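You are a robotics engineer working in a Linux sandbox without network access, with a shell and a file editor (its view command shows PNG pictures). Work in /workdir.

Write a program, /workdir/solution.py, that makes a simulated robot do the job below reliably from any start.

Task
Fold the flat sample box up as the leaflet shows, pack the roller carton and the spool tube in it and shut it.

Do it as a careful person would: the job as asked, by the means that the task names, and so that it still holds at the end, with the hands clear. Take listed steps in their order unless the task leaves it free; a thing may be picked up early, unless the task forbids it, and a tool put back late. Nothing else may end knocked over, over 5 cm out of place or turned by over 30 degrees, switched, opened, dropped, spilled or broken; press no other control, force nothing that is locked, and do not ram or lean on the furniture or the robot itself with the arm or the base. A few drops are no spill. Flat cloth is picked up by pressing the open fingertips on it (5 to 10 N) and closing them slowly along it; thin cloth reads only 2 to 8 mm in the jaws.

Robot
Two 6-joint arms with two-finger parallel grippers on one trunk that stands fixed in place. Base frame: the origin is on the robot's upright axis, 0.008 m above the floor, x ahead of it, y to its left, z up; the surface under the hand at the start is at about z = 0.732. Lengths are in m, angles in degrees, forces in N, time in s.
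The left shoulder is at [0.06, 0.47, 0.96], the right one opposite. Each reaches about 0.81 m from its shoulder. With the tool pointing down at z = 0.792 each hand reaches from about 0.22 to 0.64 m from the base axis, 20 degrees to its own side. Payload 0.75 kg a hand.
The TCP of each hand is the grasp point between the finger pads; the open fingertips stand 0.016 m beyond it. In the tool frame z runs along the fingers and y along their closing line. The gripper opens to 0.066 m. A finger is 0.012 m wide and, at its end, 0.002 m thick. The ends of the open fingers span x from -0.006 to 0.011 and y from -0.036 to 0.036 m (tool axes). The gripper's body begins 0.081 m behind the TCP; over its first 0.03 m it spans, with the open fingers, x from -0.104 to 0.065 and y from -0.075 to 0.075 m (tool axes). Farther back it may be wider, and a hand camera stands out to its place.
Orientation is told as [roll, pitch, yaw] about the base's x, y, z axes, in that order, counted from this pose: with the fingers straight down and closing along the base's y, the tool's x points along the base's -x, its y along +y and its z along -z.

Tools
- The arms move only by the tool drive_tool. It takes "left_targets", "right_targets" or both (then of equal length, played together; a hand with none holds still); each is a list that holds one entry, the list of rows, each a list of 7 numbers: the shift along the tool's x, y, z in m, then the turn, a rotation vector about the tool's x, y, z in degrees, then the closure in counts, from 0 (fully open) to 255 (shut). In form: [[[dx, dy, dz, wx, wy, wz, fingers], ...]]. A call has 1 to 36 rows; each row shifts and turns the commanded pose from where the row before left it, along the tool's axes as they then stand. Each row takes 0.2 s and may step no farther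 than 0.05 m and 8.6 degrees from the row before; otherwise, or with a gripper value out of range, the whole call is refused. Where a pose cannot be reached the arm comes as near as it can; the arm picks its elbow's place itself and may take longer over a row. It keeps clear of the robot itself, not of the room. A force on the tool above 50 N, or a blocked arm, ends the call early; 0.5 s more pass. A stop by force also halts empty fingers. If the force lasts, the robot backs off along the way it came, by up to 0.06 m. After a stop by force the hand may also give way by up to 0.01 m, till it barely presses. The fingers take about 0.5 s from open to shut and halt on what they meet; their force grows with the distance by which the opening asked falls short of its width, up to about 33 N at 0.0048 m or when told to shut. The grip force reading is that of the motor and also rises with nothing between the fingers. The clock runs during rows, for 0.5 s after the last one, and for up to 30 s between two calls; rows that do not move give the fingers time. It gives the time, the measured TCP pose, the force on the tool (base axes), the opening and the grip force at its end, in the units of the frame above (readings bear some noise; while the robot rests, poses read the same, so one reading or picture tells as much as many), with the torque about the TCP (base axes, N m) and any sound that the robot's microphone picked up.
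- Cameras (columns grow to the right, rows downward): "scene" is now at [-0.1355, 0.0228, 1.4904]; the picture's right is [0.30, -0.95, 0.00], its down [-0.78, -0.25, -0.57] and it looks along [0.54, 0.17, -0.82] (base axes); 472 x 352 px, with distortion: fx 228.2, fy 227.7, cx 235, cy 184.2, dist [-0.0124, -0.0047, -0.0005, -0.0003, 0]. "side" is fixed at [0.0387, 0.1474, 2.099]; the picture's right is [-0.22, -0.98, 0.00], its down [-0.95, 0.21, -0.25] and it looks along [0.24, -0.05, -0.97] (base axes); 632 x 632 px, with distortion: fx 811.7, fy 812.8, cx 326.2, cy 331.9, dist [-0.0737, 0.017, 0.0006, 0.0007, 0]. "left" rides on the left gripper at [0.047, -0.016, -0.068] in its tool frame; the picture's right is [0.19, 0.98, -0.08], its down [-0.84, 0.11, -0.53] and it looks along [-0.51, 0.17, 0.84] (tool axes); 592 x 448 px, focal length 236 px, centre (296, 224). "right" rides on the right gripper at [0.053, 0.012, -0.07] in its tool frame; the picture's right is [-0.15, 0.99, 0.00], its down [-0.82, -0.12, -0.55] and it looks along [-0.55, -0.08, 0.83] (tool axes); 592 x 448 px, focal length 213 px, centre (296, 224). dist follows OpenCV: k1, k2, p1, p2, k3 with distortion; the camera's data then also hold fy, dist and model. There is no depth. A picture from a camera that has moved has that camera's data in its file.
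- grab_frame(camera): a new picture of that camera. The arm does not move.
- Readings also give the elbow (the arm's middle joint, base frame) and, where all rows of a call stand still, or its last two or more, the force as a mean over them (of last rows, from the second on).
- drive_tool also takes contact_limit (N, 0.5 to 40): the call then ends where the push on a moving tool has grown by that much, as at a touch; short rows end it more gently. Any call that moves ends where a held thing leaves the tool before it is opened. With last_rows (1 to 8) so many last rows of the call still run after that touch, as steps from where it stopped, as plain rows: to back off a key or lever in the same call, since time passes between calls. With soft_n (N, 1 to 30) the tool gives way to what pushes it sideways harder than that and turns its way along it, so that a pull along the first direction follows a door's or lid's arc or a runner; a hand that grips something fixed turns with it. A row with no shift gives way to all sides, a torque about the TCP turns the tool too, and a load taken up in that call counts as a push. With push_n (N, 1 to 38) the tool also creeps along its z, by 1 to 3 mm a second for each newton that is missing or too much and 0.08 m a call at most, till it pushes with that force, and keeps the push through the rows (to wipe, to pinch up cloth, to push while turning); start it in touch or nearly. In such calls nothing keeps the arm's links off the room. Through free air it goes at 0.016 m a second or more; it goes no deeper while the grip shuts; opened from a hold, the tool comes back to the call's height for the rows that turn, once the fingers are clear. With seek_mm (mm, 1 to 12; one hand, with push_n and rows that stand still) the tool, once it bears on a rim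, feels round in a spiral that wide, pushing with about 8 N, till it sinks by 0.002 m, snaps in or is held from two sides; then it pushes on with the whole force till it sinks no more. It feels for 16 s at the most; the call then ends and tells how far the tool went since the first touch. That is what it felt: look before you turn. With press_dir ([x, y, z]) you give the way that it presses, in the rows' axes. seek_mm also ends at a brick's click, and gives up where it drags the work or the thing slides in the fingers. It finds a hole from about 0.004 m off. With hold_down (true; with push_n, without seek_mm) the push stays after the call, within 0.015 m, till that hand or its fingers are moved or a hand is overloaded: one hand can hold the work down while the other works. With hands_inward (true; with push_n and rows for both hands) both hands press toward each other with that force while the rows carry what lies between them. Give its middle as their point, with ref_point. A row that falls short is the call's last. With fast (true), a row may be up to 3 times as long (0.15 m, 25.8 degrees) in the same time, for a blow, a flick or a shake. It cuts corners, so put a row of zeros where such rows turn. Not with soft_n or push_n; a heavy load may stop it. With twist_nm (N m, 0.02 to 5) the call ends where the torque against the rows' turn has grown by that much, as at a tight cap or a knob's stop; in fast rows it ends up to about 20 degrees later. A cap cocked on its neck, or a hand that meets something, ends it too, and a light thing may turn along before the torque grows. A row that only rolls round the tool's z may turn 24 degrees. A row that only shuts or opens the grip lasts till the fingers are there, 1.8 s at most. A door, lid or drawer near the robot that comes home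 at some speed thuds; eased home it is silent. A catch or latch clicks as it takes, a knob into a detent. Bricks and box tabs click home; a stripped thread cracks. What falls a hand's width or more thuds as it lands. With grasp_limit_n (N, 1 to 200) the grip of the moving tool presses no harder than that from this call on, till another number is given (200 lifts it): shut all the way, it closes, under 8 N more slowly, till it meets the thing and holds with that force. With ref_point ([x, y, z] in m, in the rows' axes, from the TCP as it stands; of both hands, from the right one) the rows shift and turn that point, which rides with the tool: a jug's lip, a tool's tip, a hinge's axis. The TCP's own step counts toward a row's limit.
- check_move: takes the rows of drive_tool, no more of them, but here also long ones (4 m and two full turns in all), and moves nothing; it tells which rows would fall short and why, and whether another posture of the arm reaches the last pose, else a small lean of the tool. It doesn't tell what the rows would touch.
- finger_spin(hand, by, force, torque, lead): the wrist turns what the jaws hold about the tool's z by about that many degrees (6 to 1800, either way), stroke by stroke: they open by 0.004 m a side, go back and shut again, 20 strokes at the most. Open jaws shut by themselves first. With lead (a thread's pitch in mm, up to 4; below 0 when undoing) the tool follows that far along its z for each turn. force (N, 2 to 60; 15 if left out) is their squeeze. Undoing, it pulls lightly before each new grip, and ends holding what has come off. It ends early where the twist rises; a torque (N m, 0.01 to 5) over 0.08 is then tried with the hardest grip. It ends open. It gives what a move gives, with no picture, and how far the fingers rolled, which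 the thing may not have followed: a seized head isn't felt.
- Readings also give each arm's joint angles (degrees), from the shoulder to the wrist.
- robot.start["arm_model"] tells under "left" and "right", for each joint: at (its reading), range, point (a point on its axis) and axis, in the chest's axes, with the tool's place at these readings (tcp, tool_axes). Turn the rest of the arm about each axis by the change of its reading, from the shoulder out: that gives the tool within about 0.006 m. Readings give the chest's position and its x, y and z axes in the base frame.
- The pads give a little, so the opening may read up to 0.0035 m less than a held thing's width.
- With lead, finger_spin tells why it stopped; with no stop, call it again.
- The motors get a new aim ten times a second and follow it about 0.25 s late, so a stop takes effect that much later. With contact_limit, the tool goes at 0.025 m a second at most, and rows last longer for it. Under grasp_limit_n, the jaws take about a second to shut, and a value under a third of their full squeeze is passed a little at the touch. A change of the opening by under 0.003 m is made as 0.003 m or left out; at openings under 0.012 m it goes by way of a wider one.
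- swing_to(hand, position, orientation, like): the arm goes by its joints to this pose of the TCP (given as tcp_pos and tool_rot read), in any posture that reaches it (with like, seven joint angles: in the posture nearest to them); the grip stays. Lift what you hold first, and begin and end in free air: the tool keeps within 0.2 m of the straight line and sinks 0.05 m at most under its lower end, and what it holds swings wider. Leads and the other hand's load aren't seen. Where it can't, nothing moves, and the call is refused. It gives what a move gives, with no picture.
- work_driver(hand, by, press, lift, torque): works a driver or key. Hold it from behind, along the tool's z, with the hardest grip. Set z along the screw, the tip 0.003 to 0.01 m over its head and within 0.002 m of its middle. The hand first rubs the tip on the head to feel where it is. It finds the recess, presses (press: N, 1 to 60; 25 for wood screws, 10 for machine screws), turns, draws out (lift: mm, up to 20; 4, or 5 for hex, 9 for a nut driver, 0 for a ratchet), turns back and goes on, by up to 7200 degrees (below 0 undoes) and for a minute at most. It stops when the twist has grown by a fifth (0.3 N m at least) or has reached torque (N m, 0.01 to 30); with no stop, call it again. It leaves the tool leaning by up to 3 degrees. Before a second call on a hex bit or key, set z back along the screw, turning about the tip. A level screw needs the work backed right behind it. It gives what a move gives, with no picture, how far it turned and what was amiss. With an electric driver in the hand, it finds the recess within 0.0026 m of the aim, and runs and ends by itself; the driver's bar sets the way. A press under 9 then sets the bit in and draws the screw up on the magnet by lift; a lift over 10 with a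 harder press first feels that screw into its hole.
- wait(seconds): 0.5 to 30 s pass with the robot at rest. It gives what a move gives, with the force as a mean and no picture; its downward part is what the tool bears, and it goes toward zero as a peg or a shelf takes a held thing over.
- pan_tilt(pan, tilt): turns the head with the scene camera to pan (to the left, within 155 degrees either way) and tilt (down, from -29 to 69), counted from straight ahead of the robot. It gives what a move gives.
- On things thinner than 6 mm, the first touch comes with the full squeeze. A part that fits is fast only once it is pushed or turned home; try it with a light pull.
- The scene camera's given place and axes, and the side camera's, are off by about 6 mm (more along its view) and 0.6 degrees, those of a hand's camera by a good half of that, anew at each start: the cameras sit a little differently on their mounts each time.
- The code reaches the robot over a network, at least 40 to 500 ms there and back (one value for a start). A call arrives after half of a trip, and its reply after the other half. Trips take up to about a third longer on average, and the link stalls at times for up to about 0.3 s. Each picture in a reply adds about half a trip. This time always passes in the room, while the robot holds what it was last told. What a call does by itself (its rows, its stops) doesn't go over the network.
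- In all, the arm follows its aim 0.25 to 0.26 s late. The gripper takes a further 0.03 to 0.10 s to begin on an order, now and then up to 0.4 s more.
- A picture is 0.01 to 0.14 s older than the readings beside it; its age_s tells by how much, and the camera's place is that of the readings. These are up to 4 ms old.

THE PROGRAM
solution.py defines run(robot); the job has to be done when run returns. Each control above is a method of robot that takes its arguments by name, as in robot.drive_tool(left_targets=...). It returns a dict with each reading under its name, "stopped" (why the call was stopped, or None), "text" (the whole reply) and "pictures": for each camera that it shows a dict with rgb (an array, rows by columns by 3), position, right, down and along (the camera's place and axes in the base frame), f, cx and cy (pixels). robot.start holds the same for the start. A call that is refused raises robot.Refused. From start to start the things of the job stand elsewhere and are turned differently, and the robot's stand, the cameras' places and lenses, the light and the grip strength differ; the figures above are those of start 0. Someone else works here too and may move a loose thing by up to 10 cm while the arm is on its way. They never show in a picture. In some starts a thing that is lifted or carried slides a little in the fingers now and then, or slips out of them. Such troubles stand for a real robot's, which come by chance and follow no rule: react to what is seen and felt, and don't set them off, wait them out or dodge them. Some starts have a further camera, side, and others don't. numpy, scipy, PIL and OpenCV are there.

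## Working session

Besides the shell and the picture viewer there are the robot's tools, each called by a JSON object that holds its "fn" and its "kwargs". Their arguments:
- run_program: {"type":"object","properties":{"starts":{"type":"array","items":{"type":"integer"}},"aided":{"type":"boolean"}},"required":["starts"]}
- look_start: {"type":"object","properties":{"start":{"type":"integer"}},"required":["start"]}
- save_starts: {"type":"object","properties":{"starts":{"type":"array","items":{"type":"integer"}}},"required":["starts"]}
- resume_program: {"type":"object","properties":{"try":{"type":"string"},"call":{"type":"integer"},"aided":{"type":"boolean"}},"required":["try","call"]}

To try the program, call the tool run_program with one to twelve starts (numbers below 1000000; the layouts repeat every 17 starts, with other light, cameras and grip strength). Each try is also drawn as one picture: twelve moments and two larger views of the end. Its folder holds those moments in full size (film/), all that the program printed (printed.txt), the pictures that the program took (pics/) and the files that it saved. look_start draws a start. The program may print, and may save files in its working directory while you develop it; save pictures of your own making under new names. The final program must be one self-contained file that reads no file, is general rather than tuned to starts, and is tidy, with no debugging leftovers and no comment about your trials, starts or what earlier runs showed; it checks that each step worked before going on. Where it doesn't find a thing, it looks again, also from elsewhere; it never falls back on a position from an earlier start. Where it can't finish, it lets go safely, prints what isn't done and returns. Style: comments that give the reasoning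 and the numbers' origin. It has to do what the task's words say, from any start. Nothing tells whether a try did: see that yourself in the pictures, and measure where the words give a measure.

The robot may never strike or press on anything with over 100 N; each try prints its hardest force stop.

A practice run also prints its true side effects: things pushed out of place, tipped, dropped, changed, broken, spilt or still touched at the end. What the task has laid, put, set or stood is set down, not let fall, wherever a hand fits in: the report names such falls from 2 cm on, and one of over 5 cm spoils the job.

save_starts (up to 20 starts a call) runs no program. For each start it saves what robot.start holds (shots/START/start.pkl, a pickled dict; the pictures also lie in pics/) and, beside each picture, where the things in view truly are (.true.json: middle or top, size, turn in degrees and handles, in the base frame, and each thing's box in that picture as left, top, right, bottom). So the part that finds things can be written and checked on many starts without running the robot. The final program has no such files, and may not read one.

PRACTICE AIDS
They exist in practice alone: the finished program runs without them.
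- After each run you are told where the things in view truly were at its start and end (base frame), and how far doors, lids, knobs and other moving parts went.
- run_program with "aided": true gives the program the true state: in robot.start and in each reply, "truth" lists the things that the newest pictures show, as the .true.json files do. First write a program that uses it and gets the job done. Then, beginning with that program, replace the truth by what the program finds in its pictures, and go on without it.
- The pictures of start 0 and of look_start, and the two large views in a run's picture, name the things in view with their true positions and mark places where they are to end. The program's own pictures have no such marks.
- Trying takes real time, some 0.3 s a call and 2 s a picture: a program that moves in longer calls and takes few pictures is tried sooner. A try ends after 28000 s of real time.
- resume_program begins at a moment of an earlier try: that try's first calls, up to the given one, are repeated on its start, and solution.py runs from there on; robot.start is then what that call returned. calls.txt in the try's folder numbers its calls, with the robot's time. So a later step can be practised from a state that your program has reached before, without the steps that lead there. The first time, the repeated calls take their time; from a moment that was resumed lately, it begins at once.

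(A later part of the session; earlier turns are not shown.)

```bash
cd /workdir && cat src/a_geom.py src/c_motion.py
```

```text
import contextlib
import functools
import itertools
import math
import re

import cv2
import numpy as np
from scipy.ndimage import map_coordinates
from scipy.spatial import ConvexHull
from scipy.spatial.transform import Rotation

MM = 0.001
DEG = math.pi / 180
EX, EY, EZ = np.eye(3)
HANDS = ("left", "right")


# ---------------------------------------------------------------- rotations

def unit(v):
    v = np.asarray(v, float)
    return v / np.linalg.norm(v, axis=-1, keepdims=True)


def rot(v):
    return cv2.Rodrigues(np.asarray(v, float))[0]


def rotvec(R):
    return Rotation.from_matrix(R).as_rotvec()


def rx(a):
    return rot([a, 0, 0])


def ry(a):
    return rot([0, a, 0])


def rz(a):
    return rot([0, 0, a])


def aimed(along, closing):
    """Tool axes from the way that the fingers point and the way that they close."""
    x = unit(np.cross(closing, along))
    return np.column_stack([x, np.cross(unit(along), x), unit(along)])


def wrap(a):
    return (a + math.pi) % (2 * math.pi) - math.pi


# ---------------------------------------------------------------- the robot

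# Link lengths and shoulders are those of robot.start["arm_model"].
UPPER_ARM, FOREARM, WRIST_TO_TCP = 0.3059, 0.3, 0.1997
TIP = 0.016                  # the fingertips' distance beyond the TCP
SHOULDER = {"left": np.array([0.06, 0.47, 0.96]), "right": np.array([0.06, -0.47, 0.96])}
DOWN = np.diag([-1.0, 1.0, -1.0])


def forward(hand, q):
    """Fingertip position, tool axes, joint axes and points on them. The joints are waist,
    upper arm from upright, elbow from straight, forearm roll, wrist bend and tool roll."""
    waist = rz(q[0])
    fore = waist @ ry(q[1] + q[2])
    shoulder = SHOULDER[hand]
    elbow = shoulder + UPPER_ARM * (waist @ ry(q[1]))[:, 2]
    wrist = elbow + FOREARM * fore[:, 2]
    rolled = fore @ rz(q[3])
    R = rolled @ ry(q[4]) @ rz(q[5])
    axes = np.array([EZ, waist[:, 1], waist[:, 1], fore[:, 2], rolled[:, 1], R[:, 2]])
    points = np.array([shoulder, shoulder, elbow, wrist, wrist, wrist])
    return wrist + (WRIST_TO_TCP + TIP) * R[:, 2], R, axes, points


def inverse(hand, tip, R):
    """The elbow-up joints for a fingertip pose; out of reach, the arm is stretched."""
    w = tip - (WRIST_TO_TCP + TIP) * R[:, 2] - SHOULDER[hand]
    d = min(np.linalg.norm(w), UPPER_ARM + FOREARM - 1e-6)
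    waist = math.atan2(w[1], w[0])
    lean = math.atan2(math.hypot(w[0], w[1]), w[2])
    upper = lean - math.acos((UPPER_ARM ** 2 + d * d - FOREARM ** 2) / (2 * UPPER_ARM * d))
    fore = lean + math.acos((FOREARM ** 2 + d * d - UPPER_ARM ** 2) / (2 * FOREARM * d))
    M = (rz(waist) @ ry(fore)).T @ R
    return np.array([waist, upper, fore - upper, math.atan2(M[1, 2], M[0, 2]),
                     math.acos(np.clip(M[2, 2], -1, 1)), math.atan2(M[2, 1], -M[2, 0])])


def jacobian(hand, q):
    tip, _, axes, points = forward(hand, q)
    return np.vstack([np.cross(axes, tip - points).T, axes.T])


def weight_torques(hand, q):
    """Each joint's load from the arm's own weight, about 1 at a usual reach. The masses (kg)
    are those of a light arm; only their pattern matters, as the give is fitted."""
    _, R, axes, points = forward(hand, q)
    shoulder, elbow, wrist = points[1:4]
    masses = [(0.8, 0.3 * shoulder + 0.7 * elbow, 2), (0.75, (elbow + wrist) / 2, 3),
              (0.9, wrist + 0.095 * R[:, 2] - 0.011 * R[:, 0], 6)]
    torques = np.zeros(6)
    for mass, middle, joints in masses:
        torques[:joints] += 9.81 * mass * np.cross(middle - points, axes)[:joints, 2]
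    return torques / [1, 6, 3, 1, 1, 0.2]


def solid(corners):
    """A convex body as its half spaces."""
    return np.unique(ConvexHull(corners).equations.round(6), axis=0)


def brick(x, y, z):
    return np.array([[a, b, c] for a in x for b in y for c in z]) * MM


def finger_end(side, opening):
    """The corners of a finger's last 30 mm, fitted to its outline in the hands' own cameras."""
    corners = np.vstack([brick((-1.8, 8.6), (0, side * 1.3), (0,)),
                         brick((-10.3, 15), (side * 2.2, side * 13.9), (-30,))])
    return corners + [0, side * opening / 2, 0]


def hand_parts(opening):
    """Corners of the hand's convex parts, from the fingertips in tool axes, as measured in
    pictures of one hand taken by the other: two tapered fingers and their roots, the rail, the
    housing on -x, the camera bracket on +x, and the wrist."""
    parts = []
    for side in (1, -1):
        place = np.array([0, side * opening / 2, 0])
        knee = brick((-17, 23), (side * 3.5, side * 21), (-50,)) + place
        root = brick((-24, 30), (side * 5, side * 24), (-58, -92)) + place
        parts += [np.vstack([finger_end(side, opening), knee]), np.vstack([knee, root])]
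    return parts + [brick((-27, 30), (-76, 76), (-92, -127)),
                    brick((-105, -25), (-23, 23), (-105, -155)),
                    brick((25, 66), (-12, 12), (-92, -112)),
                    brick((-30, 30), (-36, 36), (-125, -240))]


# ---------------------------------------------------------------- the blank

CARD = 0.003


def both(half):
    return half + [(-x, y) for x, y in half[::-1]]


def cut_blank():
    """The panels: parent, a point of the crease, the way out from it, and the outline, in mm
    from the middle of the bottom. Measured on stacked pictures of the flat blank. The rolled
    front wall lies toward +y, the lid toward -y; "+" and "-" name the two sides along x."""
    panels = {
        "bottom": (None, (0, 0), (0, 0), both([(86.5, -74.1), (86.5, 74.1)])),
        "front": ("bottom", (0, 74.1), (0, 1),
                  both([(86.5, 74.1), (88, 80), (88, 122.4), (84, 122.4)])),
        "top": ("front", (0, 122.4), (0, 1), both([(84, 122.4), (83.6, 129)])),
        "inner": ("top", (0, 129), (0, 1), both([(83.6, 129), (80.7, 175.3), (65, 175.3),
                                                 (63, 178.3), (32, 178.3), (30, 175.3)])),
        "back": ("bottom", (0, -74.1), (0, -1),
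                 both([(81.7, -122.4), (86.5, -122.4), (86.5, -74.1)])),
        "lid": ("back", (0, -122.4), (0, -1), both([(76.5, -260.3), (81.7, -260.3), (81.7, -253.3),
                                                    (81.7, -129.5), (81.7, -122.4)])),
        "flap": ("lid", (0, -260.3), (0, -1), both([(65, -300), (76.5, -260.3)])),
    }
    for s, tag in ((1, "+"), (-1, "-")):
        def side(outline):
            return [(s * x, y) for x, y in outline][::s]
        panels["side" + tag] = ("bottom", (s * 86.5, 0), (s, 0), side(
            [(86.5, -71), (133, -71), (134.7, -71), (134.7, 71), (133, 71), (86.5, 71)]))
        panels["front ear" + tag] = ("side" + tag, (s * 111.5, 71), (0, 1), side(
            [(90, 71), (133, 71), (133, 111), (123, 131), (90, 131)]))
        panels["back ear" + tag] = ("side" + tag, (s * 111.5, -71), (0, -1), side(
            [(90, -126.3), (123, -126.3), (133, -107), (133, -71), (90, -71)]))
        panels["wing" + tag] = ("lid", (s * 81.7, -191.3), (s, 0), side(
            [(81.7, -253.3), (122, -239), (122, -173.5), (114, -159), (106, -147), (98, -138),
             (90, -131.5), (81.7, -129.5)]))
    return {name: (parent, np.array([*at, 0]) * MM, np.array([*out, 0.0]), np.array(outline) * MM)
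            for name, (parent, at, out, outline) in panels.items()}


PANELS = cut_blank()
NAMES = list(PANELS)
CREASES = NAMES[1:]
SLOTS = [np.array([(x, 65.3), (x, 70), (x + 37, 70), (x + 37, 65.3)]) * MM for x in (-66, 29)]


def hangs_on(panel, crease):
    while panel is not None and panel != crease:
        panel = PANELS[panel][0]
    return panel is not None


HANGS = np.array([[hangs_on(p, c) for c in CREASES] for p in NAMES])


def folded(angles, origin=np.zeros(3), axes=np.eye(3)):
    """For each panel, (R, t) that takes a point of the flat blank to its place at these
    crease angles (radians, by name)."""
    frames = {"bottom": (axes, origin)}
    for name in CREASES:
        parent, at, out, _ = PANELS[name]
        R, t = frames[parent]
        turn = rot(np.array([out[1], -out[0], 0]) * angles.get(name, 0.0))
        frames[name] = (R @ turn, t + R @ (at - turn @ at))
    return frames


def panel_map():
    """The flat blank as a picture of panel numbers, 2 px a mm, with the origin at (300, 640)."""
    picture = np.full((1040, 600), 255, np.uint8)
    shapes = [(i, PANELS[n][3]) for i, n in enumerate(NAMES)] + [(255, slot) for slot in SLOTS]
    for number, outline in shapes:
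        cv2.fillPoly(picture, [np.round(outline * 2000 + [300, 640]).astype(np.int32)], number)
    return picture


PANEL_MAP = panel_map()


def panel_at(x, y):
    column = np.clip(np.nan_to_num(x) * 2000 + 300.5, 0, 599).astype(int)
    row = np.clip(np.nan_to_num(y) * 2000 + 640.5, 0, 1039).astype(int)
    return PANEL_MAP[row, column]


def edge_samples():
    """Points every 3 mm along all outlines: place, outward normal, panel, and the number of
    the crease that they lie on (-1 on a cut edge)."""
    rows = []
    shapes = [(i, PANELS[n][3]) for i, n in enumerate(NAMES) if i] + [(0, s) for s in SLOTS]
    for number, outline in shapes:
        for a, b in zip(outline, np.roll(outline, -1, 0)):
            count = int(np.linalg.norm(b - a) / (3 * MM) + 0.4)
            along = unit(b - a)
            out = np.array([along[1], -along[0]])
            for k in range(count):
                p = a + (b - a) * (k + 0.5) / count
                other = int(panel_at(*(p + 1.0 * MM * out)))
                crease = -1 if other in (255, number) else max(other, number) - 1
                rows.append([*p, 0, *out, 0, number, crease])
    rows = np.array(rows)
    return rows[:, :3], rows[:, 3:6], rows[:, 6].astype(int), rows[:, 7].astype(int)


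EDGE_POINT, EDGE_NORMAL, EDGE_PANEL, EDGE_CREASE = edge_samples()


# ---------------------------------------------------------------- moving

OPEN, SHUT = 0.066, 0.0
HARD = 200               # the grip limit that lifts the limit


class Stuck(Exception):
    """A step that cannot be done, or that has failed."""


class Cramped(Stuck):
    """A move for which there is no room."""


class Pose:
    """Where a hand's fingertips are to be, their opening (None: as before), and the force in N
    with which they are to bear on what they touch."""

    def __init__(self, tip, axes, opening=None, push=(0, 0, 0)):
        self.tip, self.axes = np.array(tip, float), axes
        self.opening, self.push = opening, np.array(push, float)

    def but(self, shift=(0, 0, 0), opening=None, push=(0, 0, 0)):
        return Pose(self.tip + shift, self.axes, self.opening if opening is None else opening, push)

    def toward(self, other, share):
        return Pose(self.tip + share * (other.tip - self.tip),
                    self.axes @ rot(share * rotvec(self.axes.T @ other.axes)),
                    self.opening + share * (other.opening - self.opening),
                    self.push + share * (other.push - self.push))


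def on_panel(frame, point, axes, opening, finger=0):
    """The pose that puts the middle of one finger's end (+1 or -1; 0: midway between the two)
    at a point of a panel. Point (mm) and tool axes are given as on the flat blank."""
    R, t = frame
    middle = np.array([3.4 * MM, finger * opening / 2, 0])
    return Pose(t + R @ (np.array(point) * MM - axes @ middle), R @ axes, opening)


class Arm:
    """Turns wanted joint angles into commands. A joint with friction stays behind its command
    by a fixed angle, on the side that it came from, so the command is given that much lead."""

    # From readings against commands: the droop and the friction both grow with a joint's load.
    DROOP = np.array([0, 0.87, 0.35, 0.3, 0.3, 0]) * DEG
    LAG = np.array([0.06, 0, 0, 0.1, 0.22, 0.12]) * DEG
    LAG_BY_LOAD = np.array([0, 0.55, 0.35, 0, 0, 0]) * DEG
    STIFFNESS = np.array([130, 450, 400, 40, 100, 20.0])          # N m a radian, from pressing

    def __init__(self, hand, q, pose):
        self.hand, self.aim = hand, pose
        self.restart(q)

    def restart(self, q):
        """A stop makes the measured pose the command, from which the arm then sinks a little."""
        self.wanted, self.lost = q, True
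        self.way = np.clip(3 * weight_torques(self.hand, q), -1, 1) * (self.DROOP > 0)
        self.command = q + self.lead(q)

    def lead(self, q):
        load = weight_torques(self.hand, q)
        return (self.LAG + self.LAG_BY_LOAD * abs(load)) * self.way - self.DROOP * load

    def row(self, q, pose):
        """The drive row that leads to these joint readings."""
        self.way = np.clip(self.way + wrap(q - self.wanted) / (0.1 * DEG), -1, 1)
        p0, R0 = forward(self.hand, self.command)[:2]
        self.aim, self.wanted = pose, q
        self.command = q + self.lead(q) + jacobian(self.hand, q)[:3].T @ pose.push / self.STIFFNESS
        p1, R1 = forward(self.hand, self.command)[:2]
        shift, turn = (p1 - TIP * R1[:, 2]) - (p0 - TIP * R0[:, 2]), rotvec(R0.T @ R1)
        # What a row cannot hold is left to the next one.
        excess = max(np.linalg.norm(shift) / 0.049, np.linalg.norm(turn) / (8.5 * DEG))
        if excess > 1:
            shift, turn = shift / excess, turn / excess
            self.command = inverse(self.hand, p0 + shift + TIP * R0 @ (rot(turn)[:, 2] - EZ), R0 @ rot(turn))
        counts = round(255 * (1 - min(max(pose.opening / OPEN, 0), 1)))
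        return [*map(float, shift @ R0), *map(float, turn / DEG), counts]


class Rig:
    """The robot together with the estimate: moves in true coordinates and takes pictures."""

    def __init__(self, robot):
        self.robot, self.sounds = robot, []
        self.est = Estimate(robot.start)
        self.arms = {h: Arm(h, self.est.joints[h], Pose(*self.est.hand_pose(h), OPEN)) for h in HANDS}

    def call(self, tool, **arguments):
        reply = getattr(self.robot, tool)(**arguments)
        if "left_tcp_pos" in reply:
            self.sounds.append(reply.get("heard") or "")
            self.est.take_readings(reply)
        return reply

    def aim(self, hand):
        return self.arms[hand].aim

    def tip(self, hand):
        return self.est.hand_pose(hand)[0]

    def swing(self, hand, pose):
        """Goes by the joints, which also makes the commanded pose known exactly."""
        arm = self.arms[hand]
        q = self.est.joints_for(hand, pose.tip, pose.axes)
        tip, R = forward(hand, q)[:2]
        s = 1 if hand == "right" else -1
        like = np.array([s * q[0], q[1], 0, q[2], s * q[3], q[4], s * q[5]]) / DEG + [0, -11.3, 0, 11.3, 0, 0, 0]
        self.call("swing_to", hand=hand, position=(tip - TIP * R[:, 2]).tolist(), like=like.tolist(),
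                  orientation=Rotation.from_matrix(R @ DOWN).as_euler("xyz", degrees=True).tolist())
        arm.way = np.sign(wrap(q - arm.wanted))
        arm.aim, arm.wanted, arm.command = pose.but(opening=arm.aim.opening), q, q
        arm.lost = False

    def move(self, speed=0.1, rest=0, **paths):
        """Leads each named hand through its poses (one, or a list), the hands in step, at this
        speed in m/s; then rests for so many rows."""
        options = {k: paths.pop(k) for k in list(paths) if k not in HANDS}
        paths = {h: p if isinstance(p, list) else [p] for h, p in paths.items()}
        steps = {h: [] for h in paths}
        now = {h: self.aim(h) for h in paths}
        for k in range(max(map(len, paths.values()))):
            goal = {h: p[min(k, len(p) - 1)] for h, p in paths.items()}
            goal = {h: Pose(g.tip, g.axes, now[h].opening if g.opening is None else g.opening, g.push)
                    for h, g in goal.items()}
            count = math.ceil(max(max(np.linalg.norm(goal[h].tip - now[h].tip) / (0.2 * speed),
                                      np.linalg.norm(rotvec(now[h].axes.T @ goal[h].axes))
                                      / min(5.5 * DEG, speed * 2), 0.5) for h in paths))
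            for h in paths:
                if now[h].opening == SHUT < goal[h].opening:
                    now[h] = now[h].but(opening=self.est.opening[h], push=now[h].push)
                steps[h] += [now[h].toward(goal[h], (i + 1) / count) for i in range(count)]
            now = goal
        self.drive({h: s + s[-1:] * rest for h, s in steps.items()}, **options)

    def drive(self, steps, go_on=6, **options):
        """Plays the steps. The robot also stops when card that both fingers touched gives way;
        that is gone on from so many times."""
        while any(steps.values()):
            rows = {h + "_targets": [[self.arms[h].row(self.est.joints_for(h, p.tip, p.axes), p) for p in s[:36]]]
                    for h, s in steps.items()}
            stopped, done = self.call("drive_tool", **rows, **options)["stopped"], 36
            if stopped:
                for hand in HANDS:
                    self.arms[hand].restart(self.est.joints[hand])
                row, go_on = re.search(r"row (\d+).*held thing", stopped), go_on - 1
                if not row or go_on < 0:
                    for hand in steps:
                        self.arms[hand].aim = Pose(*self.est.hand_pose(hand), self.aim(hand).opening)
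                    raise Stuck(stopped)
                count, done = max(map(len, steps.values())), max(int(row[1]) - 2, 0)
                steps = {h: steps.get(h, [self.aim(h)] * count) for h in HANDS}
            steps = {h: s[done:] for h, s in steps.items()}

    def picture(self, camera):
        pic = Picture(camera, self.call("grab_frame", camera=camera)["pictures"][camera])
        self.est.attach(pic)
        return pic
```

```bash
cd /workdir && cat src/f_fold.py
```

```text
# ---------------------------------------------------------------- folding

SIDES = ((1, "+"), (-1, "-"))
FLIPS = (1, -1)          # the two ways round in which a hand can take the same hold
KEEPS = 0.58             # the share of a bend that a crease keeps, when it is held for some seconds
# How far ahead the box lies: the far side is in reach only when the box is near, and the hand
# clears the robot's deck at the near side only when the box is far.
NEAR, MIDWAY, FAR = 0.32, 0.355, 0.385
OVERBEND = 130           # a crease goes no farther than 135 degrees


def press(newtons):
    return (0, 0, -newtons)


def carried(pose, here, there):
    """The pose of a hand that goes with the box from one place to another."""
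    turn = rz(there[2] - here[2])
    return Pose([*there[:2], 0] + turn @ (pose.tip - [*here[:2], 0]), turn @ pose.axes, pose.opening, turn @ pose.push)


class Folder(Surveyor):
    """The leaflet's steps. Each goes by the crease angles as last seen, so it can be tried again."""

    def __init__(self, robot):
        super().__init__(robot)
        self.aside = 0.0

    def require(self, **least):
        for crease, degrees in least.items():
            if self.est.angle(crease) < degrees:
                raise Stuck(f"the {crease} stays at {self.est.angle(crease):.0f} degrees")

    def rolled(self):
        return self.est.angle("top") + self.est.angle("inner")

    def shape(self, place=None, **degrees):
        """The panels' frames as they are, but for these creases and, if given, the box's place."""
        angles = {**self.est.angles(), **{c: a * DEG for c, a in degrees.items()}}
        x, y, yaw = self.place() if place is None else place
        return folded(angles, np.array([x, y, self.bench() + CARD / 2]), rz(yaw))

    def raised_sides(self):
        """Those that are steep enough for a finger to get under them."""
        return [side for side in ("side+", "side-") if self.est.angle(side) > 27]

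    def station(self, x):
        """Where the box is worked on: between the shoulders, this far ahead."""
        return np.array([x, self.aside, 0])

    def choose_station(self):
        """Square before the robot, or as little aside as keeps the blank 20 mm off the leaflet."""
        def room(aside):
            return min(from_solid(self.obstacles["leaflet"], placed(EDGE_POINT, (FAR, aside, 0), self.bench())).min(), 0.02)
        self.aside = max(np.arange(-8, 9) * 0.005, key=lambda aside: room(aside) - abs(aside) / 4)

    def pinch(self, hand, pose):
        self.move(0.05, rest=4, grasp_limit_n=HARD, **{hand: [pose, pose.but(opening=SHUT)]})
        if not 0.8 * MM < self.est.opening[hand] < CARD + 3 * MM:
            raise Stuck("the fingers have missed the card")

    def slide(self, hand, place):
        """Takes the box, which this hand has by a side, to (x, y, yaw). That side is lifted a
        little, as the soft arm would trail far behind if it pressed the card on the bench."""
        here, pose = self.place(), self.aim(hand).but()
        if not np.allclose(place, here):
            way = [carried(pose, here, at).but(2 * MM * EZ) for at in np.linspace(here, place, 5)]
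            self.move(0.06, rest=1, **{hand: way + [carried(pose, here, place)]})
            self.est.x[self.est.at["place"]] = place
            self.est.loosen_box()

    def bring(self, place, slack=1.0):
        """Fetches the box to (x, y, yaw) by a side, unless it is about there."""
        for _ in range(3):
            if (abs(wrap(place - self.place())) < slack * np.array([0.008, 0.011, 3 * DEG])).all():
                return
            for hand in HANDS:
                if self.aim(hand).push.any():
                    self.withdraw(hand, 0.07)
            angles = {side: self.est.angle(side) for side in self.raised_sides()}
            hand, _, goal = self.take_side(angles, HANDS, place)
            self.slide(hand, goal)
            self.withdraw(hand, opening=0.04)
            for side, angle in angles.items():
                self.est.expect(side, angle, 3)
            self.inspect(hand)

    def best_place(self, x, options, path_of, touched, dislike=None, holding=(), trouble=0.0):
        """Where, near the station x, a step has the most room. The box may stay where it is if
        that adds less risk than the trouble of moving it."""
        here, least = self.place(), 1e9

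        def ease(place, start=self.station(x)):
            nonlocal least
            self.est.x[self.est.at["place"]] = place
            card = card_points(self.est.frames())
            gaps = [from_solid(planes, card).min() for planes in self.obstacles.values()]
            gaps.append(0.035 - self.off_bench(card[CARD_PANEL == 0]).max())
            cost = 3 * np.linalg.norm((place - start) * [1, 1, 0.25]) + np.exp(-np.array(gaps) / (6 * MM)).sum()
            cost += self.safest(options, path_of, touched, [carried(p, here, place) for p in holding], dislike,
                                least + trouble + 0.01 - cost)[1]
            least = min(least, cost)
            return -cost
        place, best = climb(ease, self.station(x), [0.012, 0.012, 4 * DEG], 1)
        return here if ease(here, here) > best - trouble else place

    def arrange(self, what, x, options, path_of, touched, dislike=None):
        """Chooses a way of doing a step, after moving the box if that is worth it."""
        options = list(options)
        if self.raised_sides() and self.safest(options, path_of, touched, (), dislike, 0.5)[0] is None:
            self.bring(self.best_place(x, options, path_of, touched, dislike, trouble=0.4))
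        return self.choose(what, options, path_of, touched, (), dislike)

    def bear_down(self, hand, pose, newtons):
        self.move(0.05, **{hand: [pose.but(5 * MM * EZ)] + [pose.but(push=press(k * newtons)) for k in (0, 0.3, 0.6, 1)]})

    def lever(self, x, width_mm, *choices):
        """One stroke at a panel that lies too flat for a finger to get under it. One finger pins
        the panel next to it, the other squeezes its cut edge, and the hand tilts inward, so no
        net force shoves the light blank. Each choice names the creases between the fingers."""
        inset = 60 - width_mm

        def slope(creases):
            return sum(map(self.est.angle, creases))

        def span(creases):
            return (inset + width_mm * math.cos(slope(creases) * DEG) - 2) * MM

        def pose(creases, flip, along, lean, tilt, width, height=0):
            parent, at, out, _ = PANELS[creases[0]]
            hinge = np.cross(out, EZ)
            axes = rot(tilt * DEG * hinge) @ rot(lean * DEG * out) @ aimed(-EZ, flip * out)
            height += 1.5 + 5 * abs(math.sin(lean * DEG))
            return on_panel(self.est.frames()[parent], at / MM - inset * out + along * hinge + height * EZ,
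                            axes, width, -flip)

        def path(_, top, creases, *hold):
            return [(pose(creases, *hold, tilt, OPEN if tilt < 0 else span(creases)),
                     self.shape(**{c: (slope(creases) + max(tilt, 0)) / len(creases) for c in creases}))
                    for tilt in (-3, top / 2, top)]

        def dislike(hand, top, creases, flip, along, lean):
            return ((46 - top) / 30 + abs(along) / 500 + abs(lean) / (40 if slope(creases) < 8 else 200)
                    + 0.2 * (hand != self.busy))
        hand, top, *hold = self.arrange(
            "lever up the " + choices[0][-1], x,
            itertools.product(HANDS, (46, 40, 32), choices, FLIPS, (-50, -25, 0, 25, 50), (0, -10, 10, -20, 20)),
            path, ("bottom", PANELS[choices[0][0]][0], *sum(choices, ())), dislike)
        creases = hold[0]
        angle = slope(creases)
        self.take_turn(hand)
        self.travel(hand, pose(*hold, -3, OPEN, 18 + width_mm * math.sin(angle * DEG)))
        self.look(hand)
        self.bear_down(hand, pose(*hold, -3, OPEN), 22)
        strokes = [pose(*hold, tilt, span(creases) - tilt * 0.12 * MM).but(opening=SHUT, push=press(22))
                   for tilt in [-3] * 6 + list(np.linspace(-3, top, 5))]
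        self.move(0.05, rest=8, grasp_limit_n=11, **{hand: strokes})
        self.move(0.05, grasp_limit_n=HARD, **{hand: pose(*hold, top, OPEN, 5)})
        self.withdraw(hand)
        for crease in creases:
            self.est.expect(crease, 0.62 * ((angle + top + 5) / len(creases) - 13), 8)
        self.inspect(hand, 0.5 * PANELS[creases[0]][1][1] / MM)

    def take_side(self, sides, hands, goal, bend=90, partners=(), places=(-40, -20, 0, 20, 40), height=16, **later):
        """Squeezes a half-raised side upright between the fingers, in a way that leaves room to
        bend it on, to slide the box to the goal, and for the later crease angles there. Gives
        the hand, its pose for any angle of the side, and how far it can take the box."""
        def pose(side, flip, along, lean, angle, opening=SHUT, place=None):
            _, at, out, _ = PANELS[side]
            return on_panel(self.shape(place, **{side: angle})[side], at / MM + height * out + along * EY,
                            rz(lean * DEG) @ aimed(-out, flip * EZ), opening)

        def astride(side, *hold):
            outward = 0.024 * math.cos(self.est.angle(side) * DEG)
            return pose(side, *hold, 90, 0.024 + 1.8 * outward).but(
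                self.est.box_pose()[1] @ PANELS[side][2] * outward - 0.6 * outward * EZ)

        def path(_, share, side, *hold):
            stops = [(here, 90), (here, bend), (here + share * miss / 2, 90)]
            return ([(astride(side, *hold), self.shape())]
                    + [(pose(side, *hold, angle, CARD, at), self.shape(at, **{side: angle})) for at, angle in stops]
                    + [(pose(side, *hold, 90, CARD, here + share * miss), self.shape(here + share * miss, **{side: 90}, **later))])

        def dislike(hand, share, side, flip, along, lean):
            return 1.5 * (1 - share) + abs(along) / 300 + abs(lean) / 300 + 0.2 * (hand != self.busy)
        here, miss = self.place(), wrap(goal - self.place())
        hand, share, *hold = self.choose(
            "take a side", itertools.product(hands, (1, 0.6, 0.3), sides, FLIPS, places, (0, -10, 10, -20, 20, -30, 30, -45, 45)),
            path, ("bottom", *sides), partners, dislike)
        self.take_turn(hand)
        self.travel(hand, astride(*hold).but((71 - height) * MM * EZ))
        self.look(hand)
        self.move(0.05, **{hand: astride(*hold)})
        self.move(0.025, rest=3, **{hand: pose(*hold, 90)})
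        self.est.expect(hold[0], 88, 6)
        if not 0.8 * MM < self.est.opening[hand] < 10 * MM:
            raise Stuck("the fingers have missed a side")
        return hand, functools.partial(pose, *hold), here + share * miss

    def raise_side(self, to_do):
        """Levers up a side, whichever has more room, until it can be pinched and overbent. The
        first is done where the blank lies; from then on it is a handle to move the blank by."""
        for _ in range(8):
            low = [side for side in ("side+", "side-") if self.est.angle(side) < 62]
            if len(low) < to_do:
                return
            side = max(low, key=self.est.angle)
            x, next_x = (NEAR, FAR) if side == "side+" else (FAR, NEAR)
            if side not in self.raised_sides():
                self.lever(x, 48.2, *[(s,) for s in low if s == side or self.est.angle(side) < 8])
                continue
            hand, pose, goal = self.take_side([side], HANDS, self.station(next_x if len(low) > 1 else MIDWAY), OVERBEND)
            self.move(0.05, **{hand: [pose(110), pose(OVERBEND)]})
            self.call("wait", seconds=7)
            self.move(0.05, **{hand: [pose(110), pose(90)]})
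            self.slide(hand, goal)
            self.est.expect(side, KEEPS * OVERBEND, 8)
            self.withdraw(hand, opening=0.045)
            self.inspect(hand)
        raise Stuck("a side does not stay up")

    def hold_down(self, hand, places, newtons, work):
        """Stands both open fingertips on the flat card, at one of these places along its middle,
        clear of the path on which the other hand is to work."""
        def pose(y, yaw, lean):
            return on_panel(self.est.frames()["bottom"], (0, y, 1.5 + 5 * abs(math.sin(lean * DEG))),
                            rz(yaw * DEG) @ ry(lean * DEG) @ DOWN, 0.04)
        flat = [n for n in NAMES if all(frames[n][0][2, 2] > 0.98 for _, frames in work)]
        work = [work[0], work[len(work) // 2], work[-1]]
        _, *hold = self.choose(
            "hold the box down", itertools.product([hand], places, range(0, 360, 15), (0, -15, 15, -25, 25, -35, 35)),
            lambda _, *hold: [(pose(*hold), frames) for _, frames in work], flat, [p for p, _ in work],
            lambda _, y, yaw, lean: abs(lean) / 300 + places.index(y) / 10)
        down = pose(*hold)
        self.take_turn(hand)
        self.travel(hand, down.but(-0.06 * down.axes[:, 2]))
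        self.look(hand)
        self.bear_down(hand, pose(*hold), newtons)

    def bend(self, hand, panel, grips, degrees, stands, x, *holding):
        """Pinches a free panel by its faces and turns it about its crease. Each grip is a point
        of the flat blank (mm) and the heading in which the fingers come to it. To gain room,
        the hand may also move a crease below: a stand gives its first and last angle."""
        def shape(stand, share):
            spans = {**stand, panel: (None, degrees)}
            return self.shape(**{c: b + (1 - share) * ((a or self.est.angle(c)) - b) for c, (a, b) in spans.items()})

        def pose(flip, grip, frames, opening=SHUT):
            return on_panel(frames[panel], (*grip[:2], 0), aimed(rz(grip[2] * DEG) @ EX, flip * EZ), opening)

        def astride(flip, grip, stand, back):
            axes = pose(flip, grip, shape(stand, 0)).axes
            return Pose(pose(flip, grip, self.shape()).tip - back * axes[:, 2], axes, 0.03)

        def path(_, flip, grip, stand):
            shapes = [shape(stand, share) for share in np.linspace(0, 1, 6)]
            return [(astride(flip, grip, stand, 0.04), self.shape())] + [(pose(flip, grip, s, CARD), s) for s in shapes]

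        def dislike(_, flip, grip, stand):
            return 0.08 * stands.index(stand)
        options, holder = list(itertools.product([hand], FLIPS, grips, stands)), other(hand)
        way = self.arrange("bend the " + panel, x, options, path, (panel,), dislike)
        if self.aim(holder).push.any():
            if self.safest(options, path, (panel,), [self.aim(holder)], dislike, self.risk(hand, path(*way), (panel,)) + 0.7)[0] is None:
                self.withdraw(holder, 0.07)
        if not self.aim(holder).push.any():
            self.hold_down(holder, *holding, path(*way))
        _, *hold, stand = self.choose("bend the " + panel, options, path, (panel,), [self.aim(holder)], dislike)
        self.travel(hand, astride(*hold, stand, 0.04))
        self.look(hand)
        self.move(0.05, **{hand: astride(*hold, stand, 0)})
        self.pinch(hand, pose(*hold, shape(stand, 0)))
        self.move(0.06, **{hand: [pose(*hold, shape(stand, share)) for share in np.linspace(0, 1, 13)[1:]]})
        self.est.expect(panel, KEEPS * degrees, 8)
        self.call("wait", seconds=6)
        eased = {c: (b, a or self.est.angle(c)) for c, (a, b) in stand.items()}
        eased[panel] = (degrees, KEEPS * degrees + 3)
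        self.move(0.06, **{hand: [pose(*hold, self.shape(**{c: a + k * (b - a) for c, (a, b) in eased.items()}))
                                  for k in np.linspace(0.2, 1, 5)]})
        self.withdraw(hand, opening=0.024)
        self.inspect(hand, 0.6 * PANELS[panel][1][1] / MM)
        self.require(**{panel: KEEPS * degrees - 18})

    def fold_ears(self, end):
        hand, way, places = ("left", 1, (-190, -220)) if end == "front" else ("right", -1, (150, 140))
        self.bring(self.station(MIDWAY), 3)
        for s, tag in SIDES:
            grips = [(s * 116, way * 105, (s > 0) * 180 + s * way * slant) for slant in (-10, 0, 15, 30)]
            stands = [{}, {"side" + tag: (85, 85)}, {"side" + tag: (95, 88)}]
            if self.est.angle(end + " ear" + tag) < KEEPS * OVERBEND - 18:
                self.bend(hand, end + " ear" + tag, grips, OVERBEND, stands, MIDWAY, places, 12)
        self.withdraw(other(hand))

    def raise_front(self):
        """One finger gets under the inner wall's edge and walks the whole front up."""
        hand, edge = "left", PANELS["inner"][3][:, 1].max() / MM - 3
        for _ in range(3):
            if self.est.angle("front") + self.rolled() < 14:
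                self.lever(MIDWAY, 53, ("top", "inner"))

        def shape(wall, roll, tilt):
            return self.shape(front=wall, top=roll / 2, inner=roll / 2)

        def pose(flip, heading, wall, roll, tilt):
            R, t = folded({"front": wall * DEG, "top": roll * DEG / 2, "inner": roll * DEG / 2})["inner"]
            # Until the panel is steeper than the finger, its edge rides on the finger's face.
            slope = max(wall + roll, 90 - tilt) * DEG
            rim = R @ [0, edge, -1.5] + t / MM
            point = rim - min(14, (rim[2] - 0.5) / math.sin(slope)) * rx(slope) @ EY
            axes = rz(heading * DEG) @ rx(-tilt * DEG) @ aimed(-EZ, flip * EY)
            frame = self.est.frames()["bottom"]
            push = R[:, 2] * min(wall / 8, 2.5 + 3.5 * (wall + roll > 125)) - R[:, 1] * max(3 - wall / 15, 0)
            return on_panel(frame, point, axes, 0.026, flip).but(push=frame[0] @ push)

        def first():
            return self.est.angle("front"), self.rolled(), 45
        stages = [(10, 22, 45), (20, 28, 45), (35, 32, 45), (50, 32, 45), (65, 32, 40), (80, 32, 35), (90, 35, 30),
                  (90, 50, 25), (90, 70, 20), (90, 85, 15)]

        def work(_, *grip):
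            return [(pose(*grip, *s), shape(*s)) for s in [first()] + stages[1::2]]
        _, *grip = self.arrange(
            "raise the front wall", MIDWAY, itertools.product([hand], FLIPS, (0, -20, 20)), work,
            ("bottom", "front", "top", "inner", "front ear+", "front ear-"), lambda _, flip, heading: abs(heading) / 100)
        self.hold_down("right", (-25, -35, -45), 25, work(hand, *grip))
        outward = self.est.box_pose()[1][:, 1]
        self.travel(hand, pose(*grip, *first()).but(0.025 * outward + 0.02 * EZ))
        self.look(*HANDS)
        self.move(0.03, **{hand: [pose(*grip, *first()).but(k * outward) for k in (0.022, 0)]})
        path = [pose(*grip, wall, max(roll, self.rolled()), tilt) for wall, roll, tilt in stages if wall > self.est.angle("front")]
        for crease, angle in (("front", 48), ("top", 20), ("inner", 20)):
            self.est.expect(crease, angle, 8)
        self.move(0.05, rest=15, **{hand: path})
        self.move(0.06, **{hand: [p.but() for p in path[::-1][:8]]})
        self.withdraw(hand)
        self.withdraw("right", 0.07)
        self.take_turn(hand)
        self.inspect(hand, 40)
        self.require(front=30)

    def raise_back(self):
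        """A push would fold the lid's crease, the weaker one. So the flap is pulled up and over,
        and the pull keeps the lid straight."""
        hand = "right"
        for _ in range(3):
            if self.est.angle("flap") + self.est.angle("back") < 18:
                self.lever(FAR, 39.7, ("flap",))

        def shape(back, lid, flap):
            return self.shape(back=back, lid=lid, flap=flap)

        def pose(flip, slant, back, lid, flap, pull=0, opening=SHUT):
            frames = shape(back, lid, flap)
            return on_panel(frames["flap"], (1.2 * slant, -278, 0), aimed(rz(slant * DEG) @ EY, flip * EZ),
                            opening).but(push=-pull * frames["lid"][0][:, 1])

        def astride(*grip):
            back, lid, flap = map(self.est.angle, ("back", "lid", "flap"))
            steep = pose(*grip, back, lid, max(flap, 48 - back - lid), 0, 0.028)
            return Pose(pose(*grip, back, lid, flap).tip, steep.axes, 0.028).but(0.008 * grip[0] * steep.axes[:, 1])
        rise = [(0, 3, 48, 0), (5, 12, 38, 2), (15, 18, 28, 5), (30, 18, 20, 7), (45, 18, 15, 7), (60, 18, 10, 7),
                (75, 16, 5, 7), (92, 14, 3, 7)]
        fall = [(80, 12, 5, 2), (68, 10, 8, 0), (56, 8, 12, 0)]
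        _, *grip = self.arrange(
            "raise the back", FAR, itertools.product([hand], FLIPS, (0, -10, -20, -30, -40)),
            lambda _, *grip: [(astride(*grip), self.shape())] + [(pose(*grip, *s), shape(*s[:3])) for s in rise + fall],
            ("lid", "flap"), lambda _, flip, slant: abs(slant) / 200)
        self.hold_down("left", (-10, 10), 28, [(pose(*grip, *s), shape(*s[:3])) for s in rise])
        self.travel(hand, astride(*grip).but(-0.04 * astride(*grip).axes[:, 2]))
        self.look(*HANDS)
        self.move(0.04, **{hand: astride(*grip)})
        self.pinch(hand, pose(*grip, *rise[0]))
        for crease, angle in (("back", 44), ("lid", 6), ("flap", 15)):
            self.est.expect(crease, angle, 8)
        self.move(0.06, **{hand: [pose(*grip, *s) for s in rise]})
        for _, tag in SIDES:
            self.est.expect("back ear" + tag, 85, 4)
        self.call("wait", seconds=20)
        self.move(0.06, **{hand: [pose(*grip, *s) for s in fall]})
        self.withdraw(hand, opening=0.03)
        self.inspect(hand, -150)
        self.require(back=25)

    def fold_wings(self):
        """Wings and flap are bent only a little past square: their spring holds the lid shut."""
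        jobs = [("wing" + tag, [(s * 106, y, 90 + s * slant) for slant in (25, 35, 45, 60) for y in (-228, -205)],
                 [{}, {"back": (None, 55)}]) for s, tag in SIDES]
        jobs.append(("flap", [(1.1 * slant, -280, 90 + slant) for slant in (0, -20, -30, -40, -50)],
                     [{"back": (None, a)} for a in (50, 40, 30, 20, 12)]))
        for panel, grips, stands in jobs:
            if self.est.angle(panel) < KEEPS * 103 - 18:
                self.bend("right", panel, grips, 103, stands, FAR, (10, 25), 28)
        self.withdraw("left", 0.08)
        self.bring(np.array([FAR, 0, -5 * DEG]), 2.5)

    def on_inner_wall(self, wall, roll, axes, opening, finger, x=0):
        """One fingertip on the outside of the inner wall, 13 mm short of its edge, with the
        front wall at one angle and the two creases above it at another, taken together."""
        R, t = folded({"front": wall * DEG, "top": roll * DEG / 2, "inner": roll * DEG / 2})["inner"]
        point = R @ [x, 163, -1.5] + t / MM
        push = R[:, 2] * (1.5 + roll / 20) if roll <= 90 else (0, (roll - 90) / 25, -8)
        frame = self.est.frames()["bottom"]
        return on_panel(frame, point, axes, opening, finger).but(push=frame[0] @ push)

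    def roll_front(self):
        """While a side leans outward, its ear sticks up and jams the inner wall. So the right
        hand holds the far side upright, and the left one's spare finger pushes the near side in."""
        hand, x = "left", -47

        def pose(flip, wall, roll, heading, dip, lean, opening):
            """One finger on the inner wall; the other lies toward this heading, and dips."""
            closing = rz(heading * DEG) @ ry(dip * DEG) @ EX
            along = rot(lean * DEG * closing) @ rz(heading * DEG) @ ry(dip * DEG) @ -EZ
            if opening is None:
                opening = (86 + x) / math.cos(dip * DEG) * MM
            return self.on_inner_wall(wall, roll, aimed(along, flip * closing), opening, -flip, x)

        def stages():
            wall, roll = self.est.angle("front"), min(self.rolled(), 135)
            later = [(88, 60, 180, 25, 15, OPEN), (88, 72, 180, 25, 10, OPEN), (88, 80, 180, 25, 10, None),
                     (88, 80, 180, 25, 10, None), (88, 100, 180, 20, 5, None), (88, 120, 180, 12, 0, None),
                     (88, 135, 180, 5, 0, None), (88, 135, 180, 0, 0, OPEN), (88, 135, 150, -4, 0, OPEN),
                     (88, 135, 120, -8, 0, OPEN), (88, 135, 90, -12, 0, OPEN), (90, 135, 90, -12, 0, 0.042),
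                     (90, 150, 90, -12, 0, 0.036)]
            return [(wall - 8, roll - 8, 180, 25, 20, OPEN)] + [
                (w + r - max(r, roll), max(r, roll), *rest)
                for w, r, *rest in [((wall + 88) / 2, (roll + 60) / 2, 180, 25, 20, OPEN)] + later]

        def work(_, flip):
            return [(pose(flip, *s), self.shape(front=s[0], top=s[1] / 2, inner=s[1] / 2)) for s in stages()[::2]]
        options = list(itertools.product([hand], FLIPS))
        touched = ("bottom", "front", "top", "inner", "front ear+", "front ear-", "side-")
        _, hold, _ = self.take_side(["side+"], ["right"], self.best_place(FAR, options, work, touched), 90,
                                    [pose(1, *stages()[-1])], (-40, -20))
        self.slide("right", self.best_place(FAR, options, work, touched, holding=[self.aim("right")]))
        self.move(0.05, right=hold(89).but(push=press(14)))
        _, flip = self.choose("roll the front wall", options, work, touched, [self.aim("right")])
        self.travel(hand, pose(flip, *stages()[0]).but(0.02 * EZ))
        self.look("right", hand)
        path = [pose(flip, *s) for s in stages()]
        for crease, angle in (("front", 50), ("top", 53), ("inner", 53)):
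            self.est.expect(crease, angle, 8)
        self.move(0.04, **{hand: path})
        # The hand leans, so that the squeeze lifts the inner wall's tabs over the bottom to their slots.
        home = pose(flip, 90, 180, 90, -12, 0, 0.017)
        self.sounds.clear()
        self.move(0.02, rest=2, **{hand: home.but(opening=SHUT, push=press(3))})
        self.move(0.02, right=hold(91).but(push=press(14)))
        for grip, newtons in ((12, 15), (12, 30), (12, 45), (8, 45), (5, 30)):
            self.move(0.02, rest=3, grasp_limit_n=grip, **{hand: home.but(opening=SHUT, push=press(newtons))})
        if "click" in "".join(self.sounds):
            for crease in ("front", "top", "inner", "side+", "side-", "front ear+", "front ear-"):
                self.est.expect(crease, 89.5, 6 if crease == "front" else 2)
        self.withdraw(hand, 0.06, 0.03)
        self.withdraw("right", 0.06, 0.03)
        self.take_turn(hand)
        self.inspect(hand, 30)
        self.require(front=80)

    def lock_front(self):
        """Rolls the wall over, and then presses its top so that the tabs are fully home."""
        if self.est.angle("front") < 80:
            self.bring(self.station(MIDWAY), 4)
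            self.roll_front()

        def pose(_, flip, lean):
            return on_panel(self.est.frames()["bottom"], (0, 70.8, 50), rx(lean * DEG) @ aimed(-EZ, flip * EX), 0.05)
        self.take_turn("left")
        way = self.choose("press the front wall", itertools.product(["left"], FLIPS, (0, -10)),
                          lambda *way: [(pose(*way), self.shape())], NAMES, dislike=lambda _, flip, lean: -lean / 50)
        self.travel("left", pose(*way).but(0.03 * EZ))
        self.look("left")
        self.move(0.03, rest=10, left=[pose(*way).but(push=press(newtons)) for newtons in (0, 15, 35)])
        self.withdraw("left")
        for crease in ("front", "top", "inner", "side+", "side-", "front ear+", "front ear-"):
            self.est.expect(crease, 89.5, 2)
```

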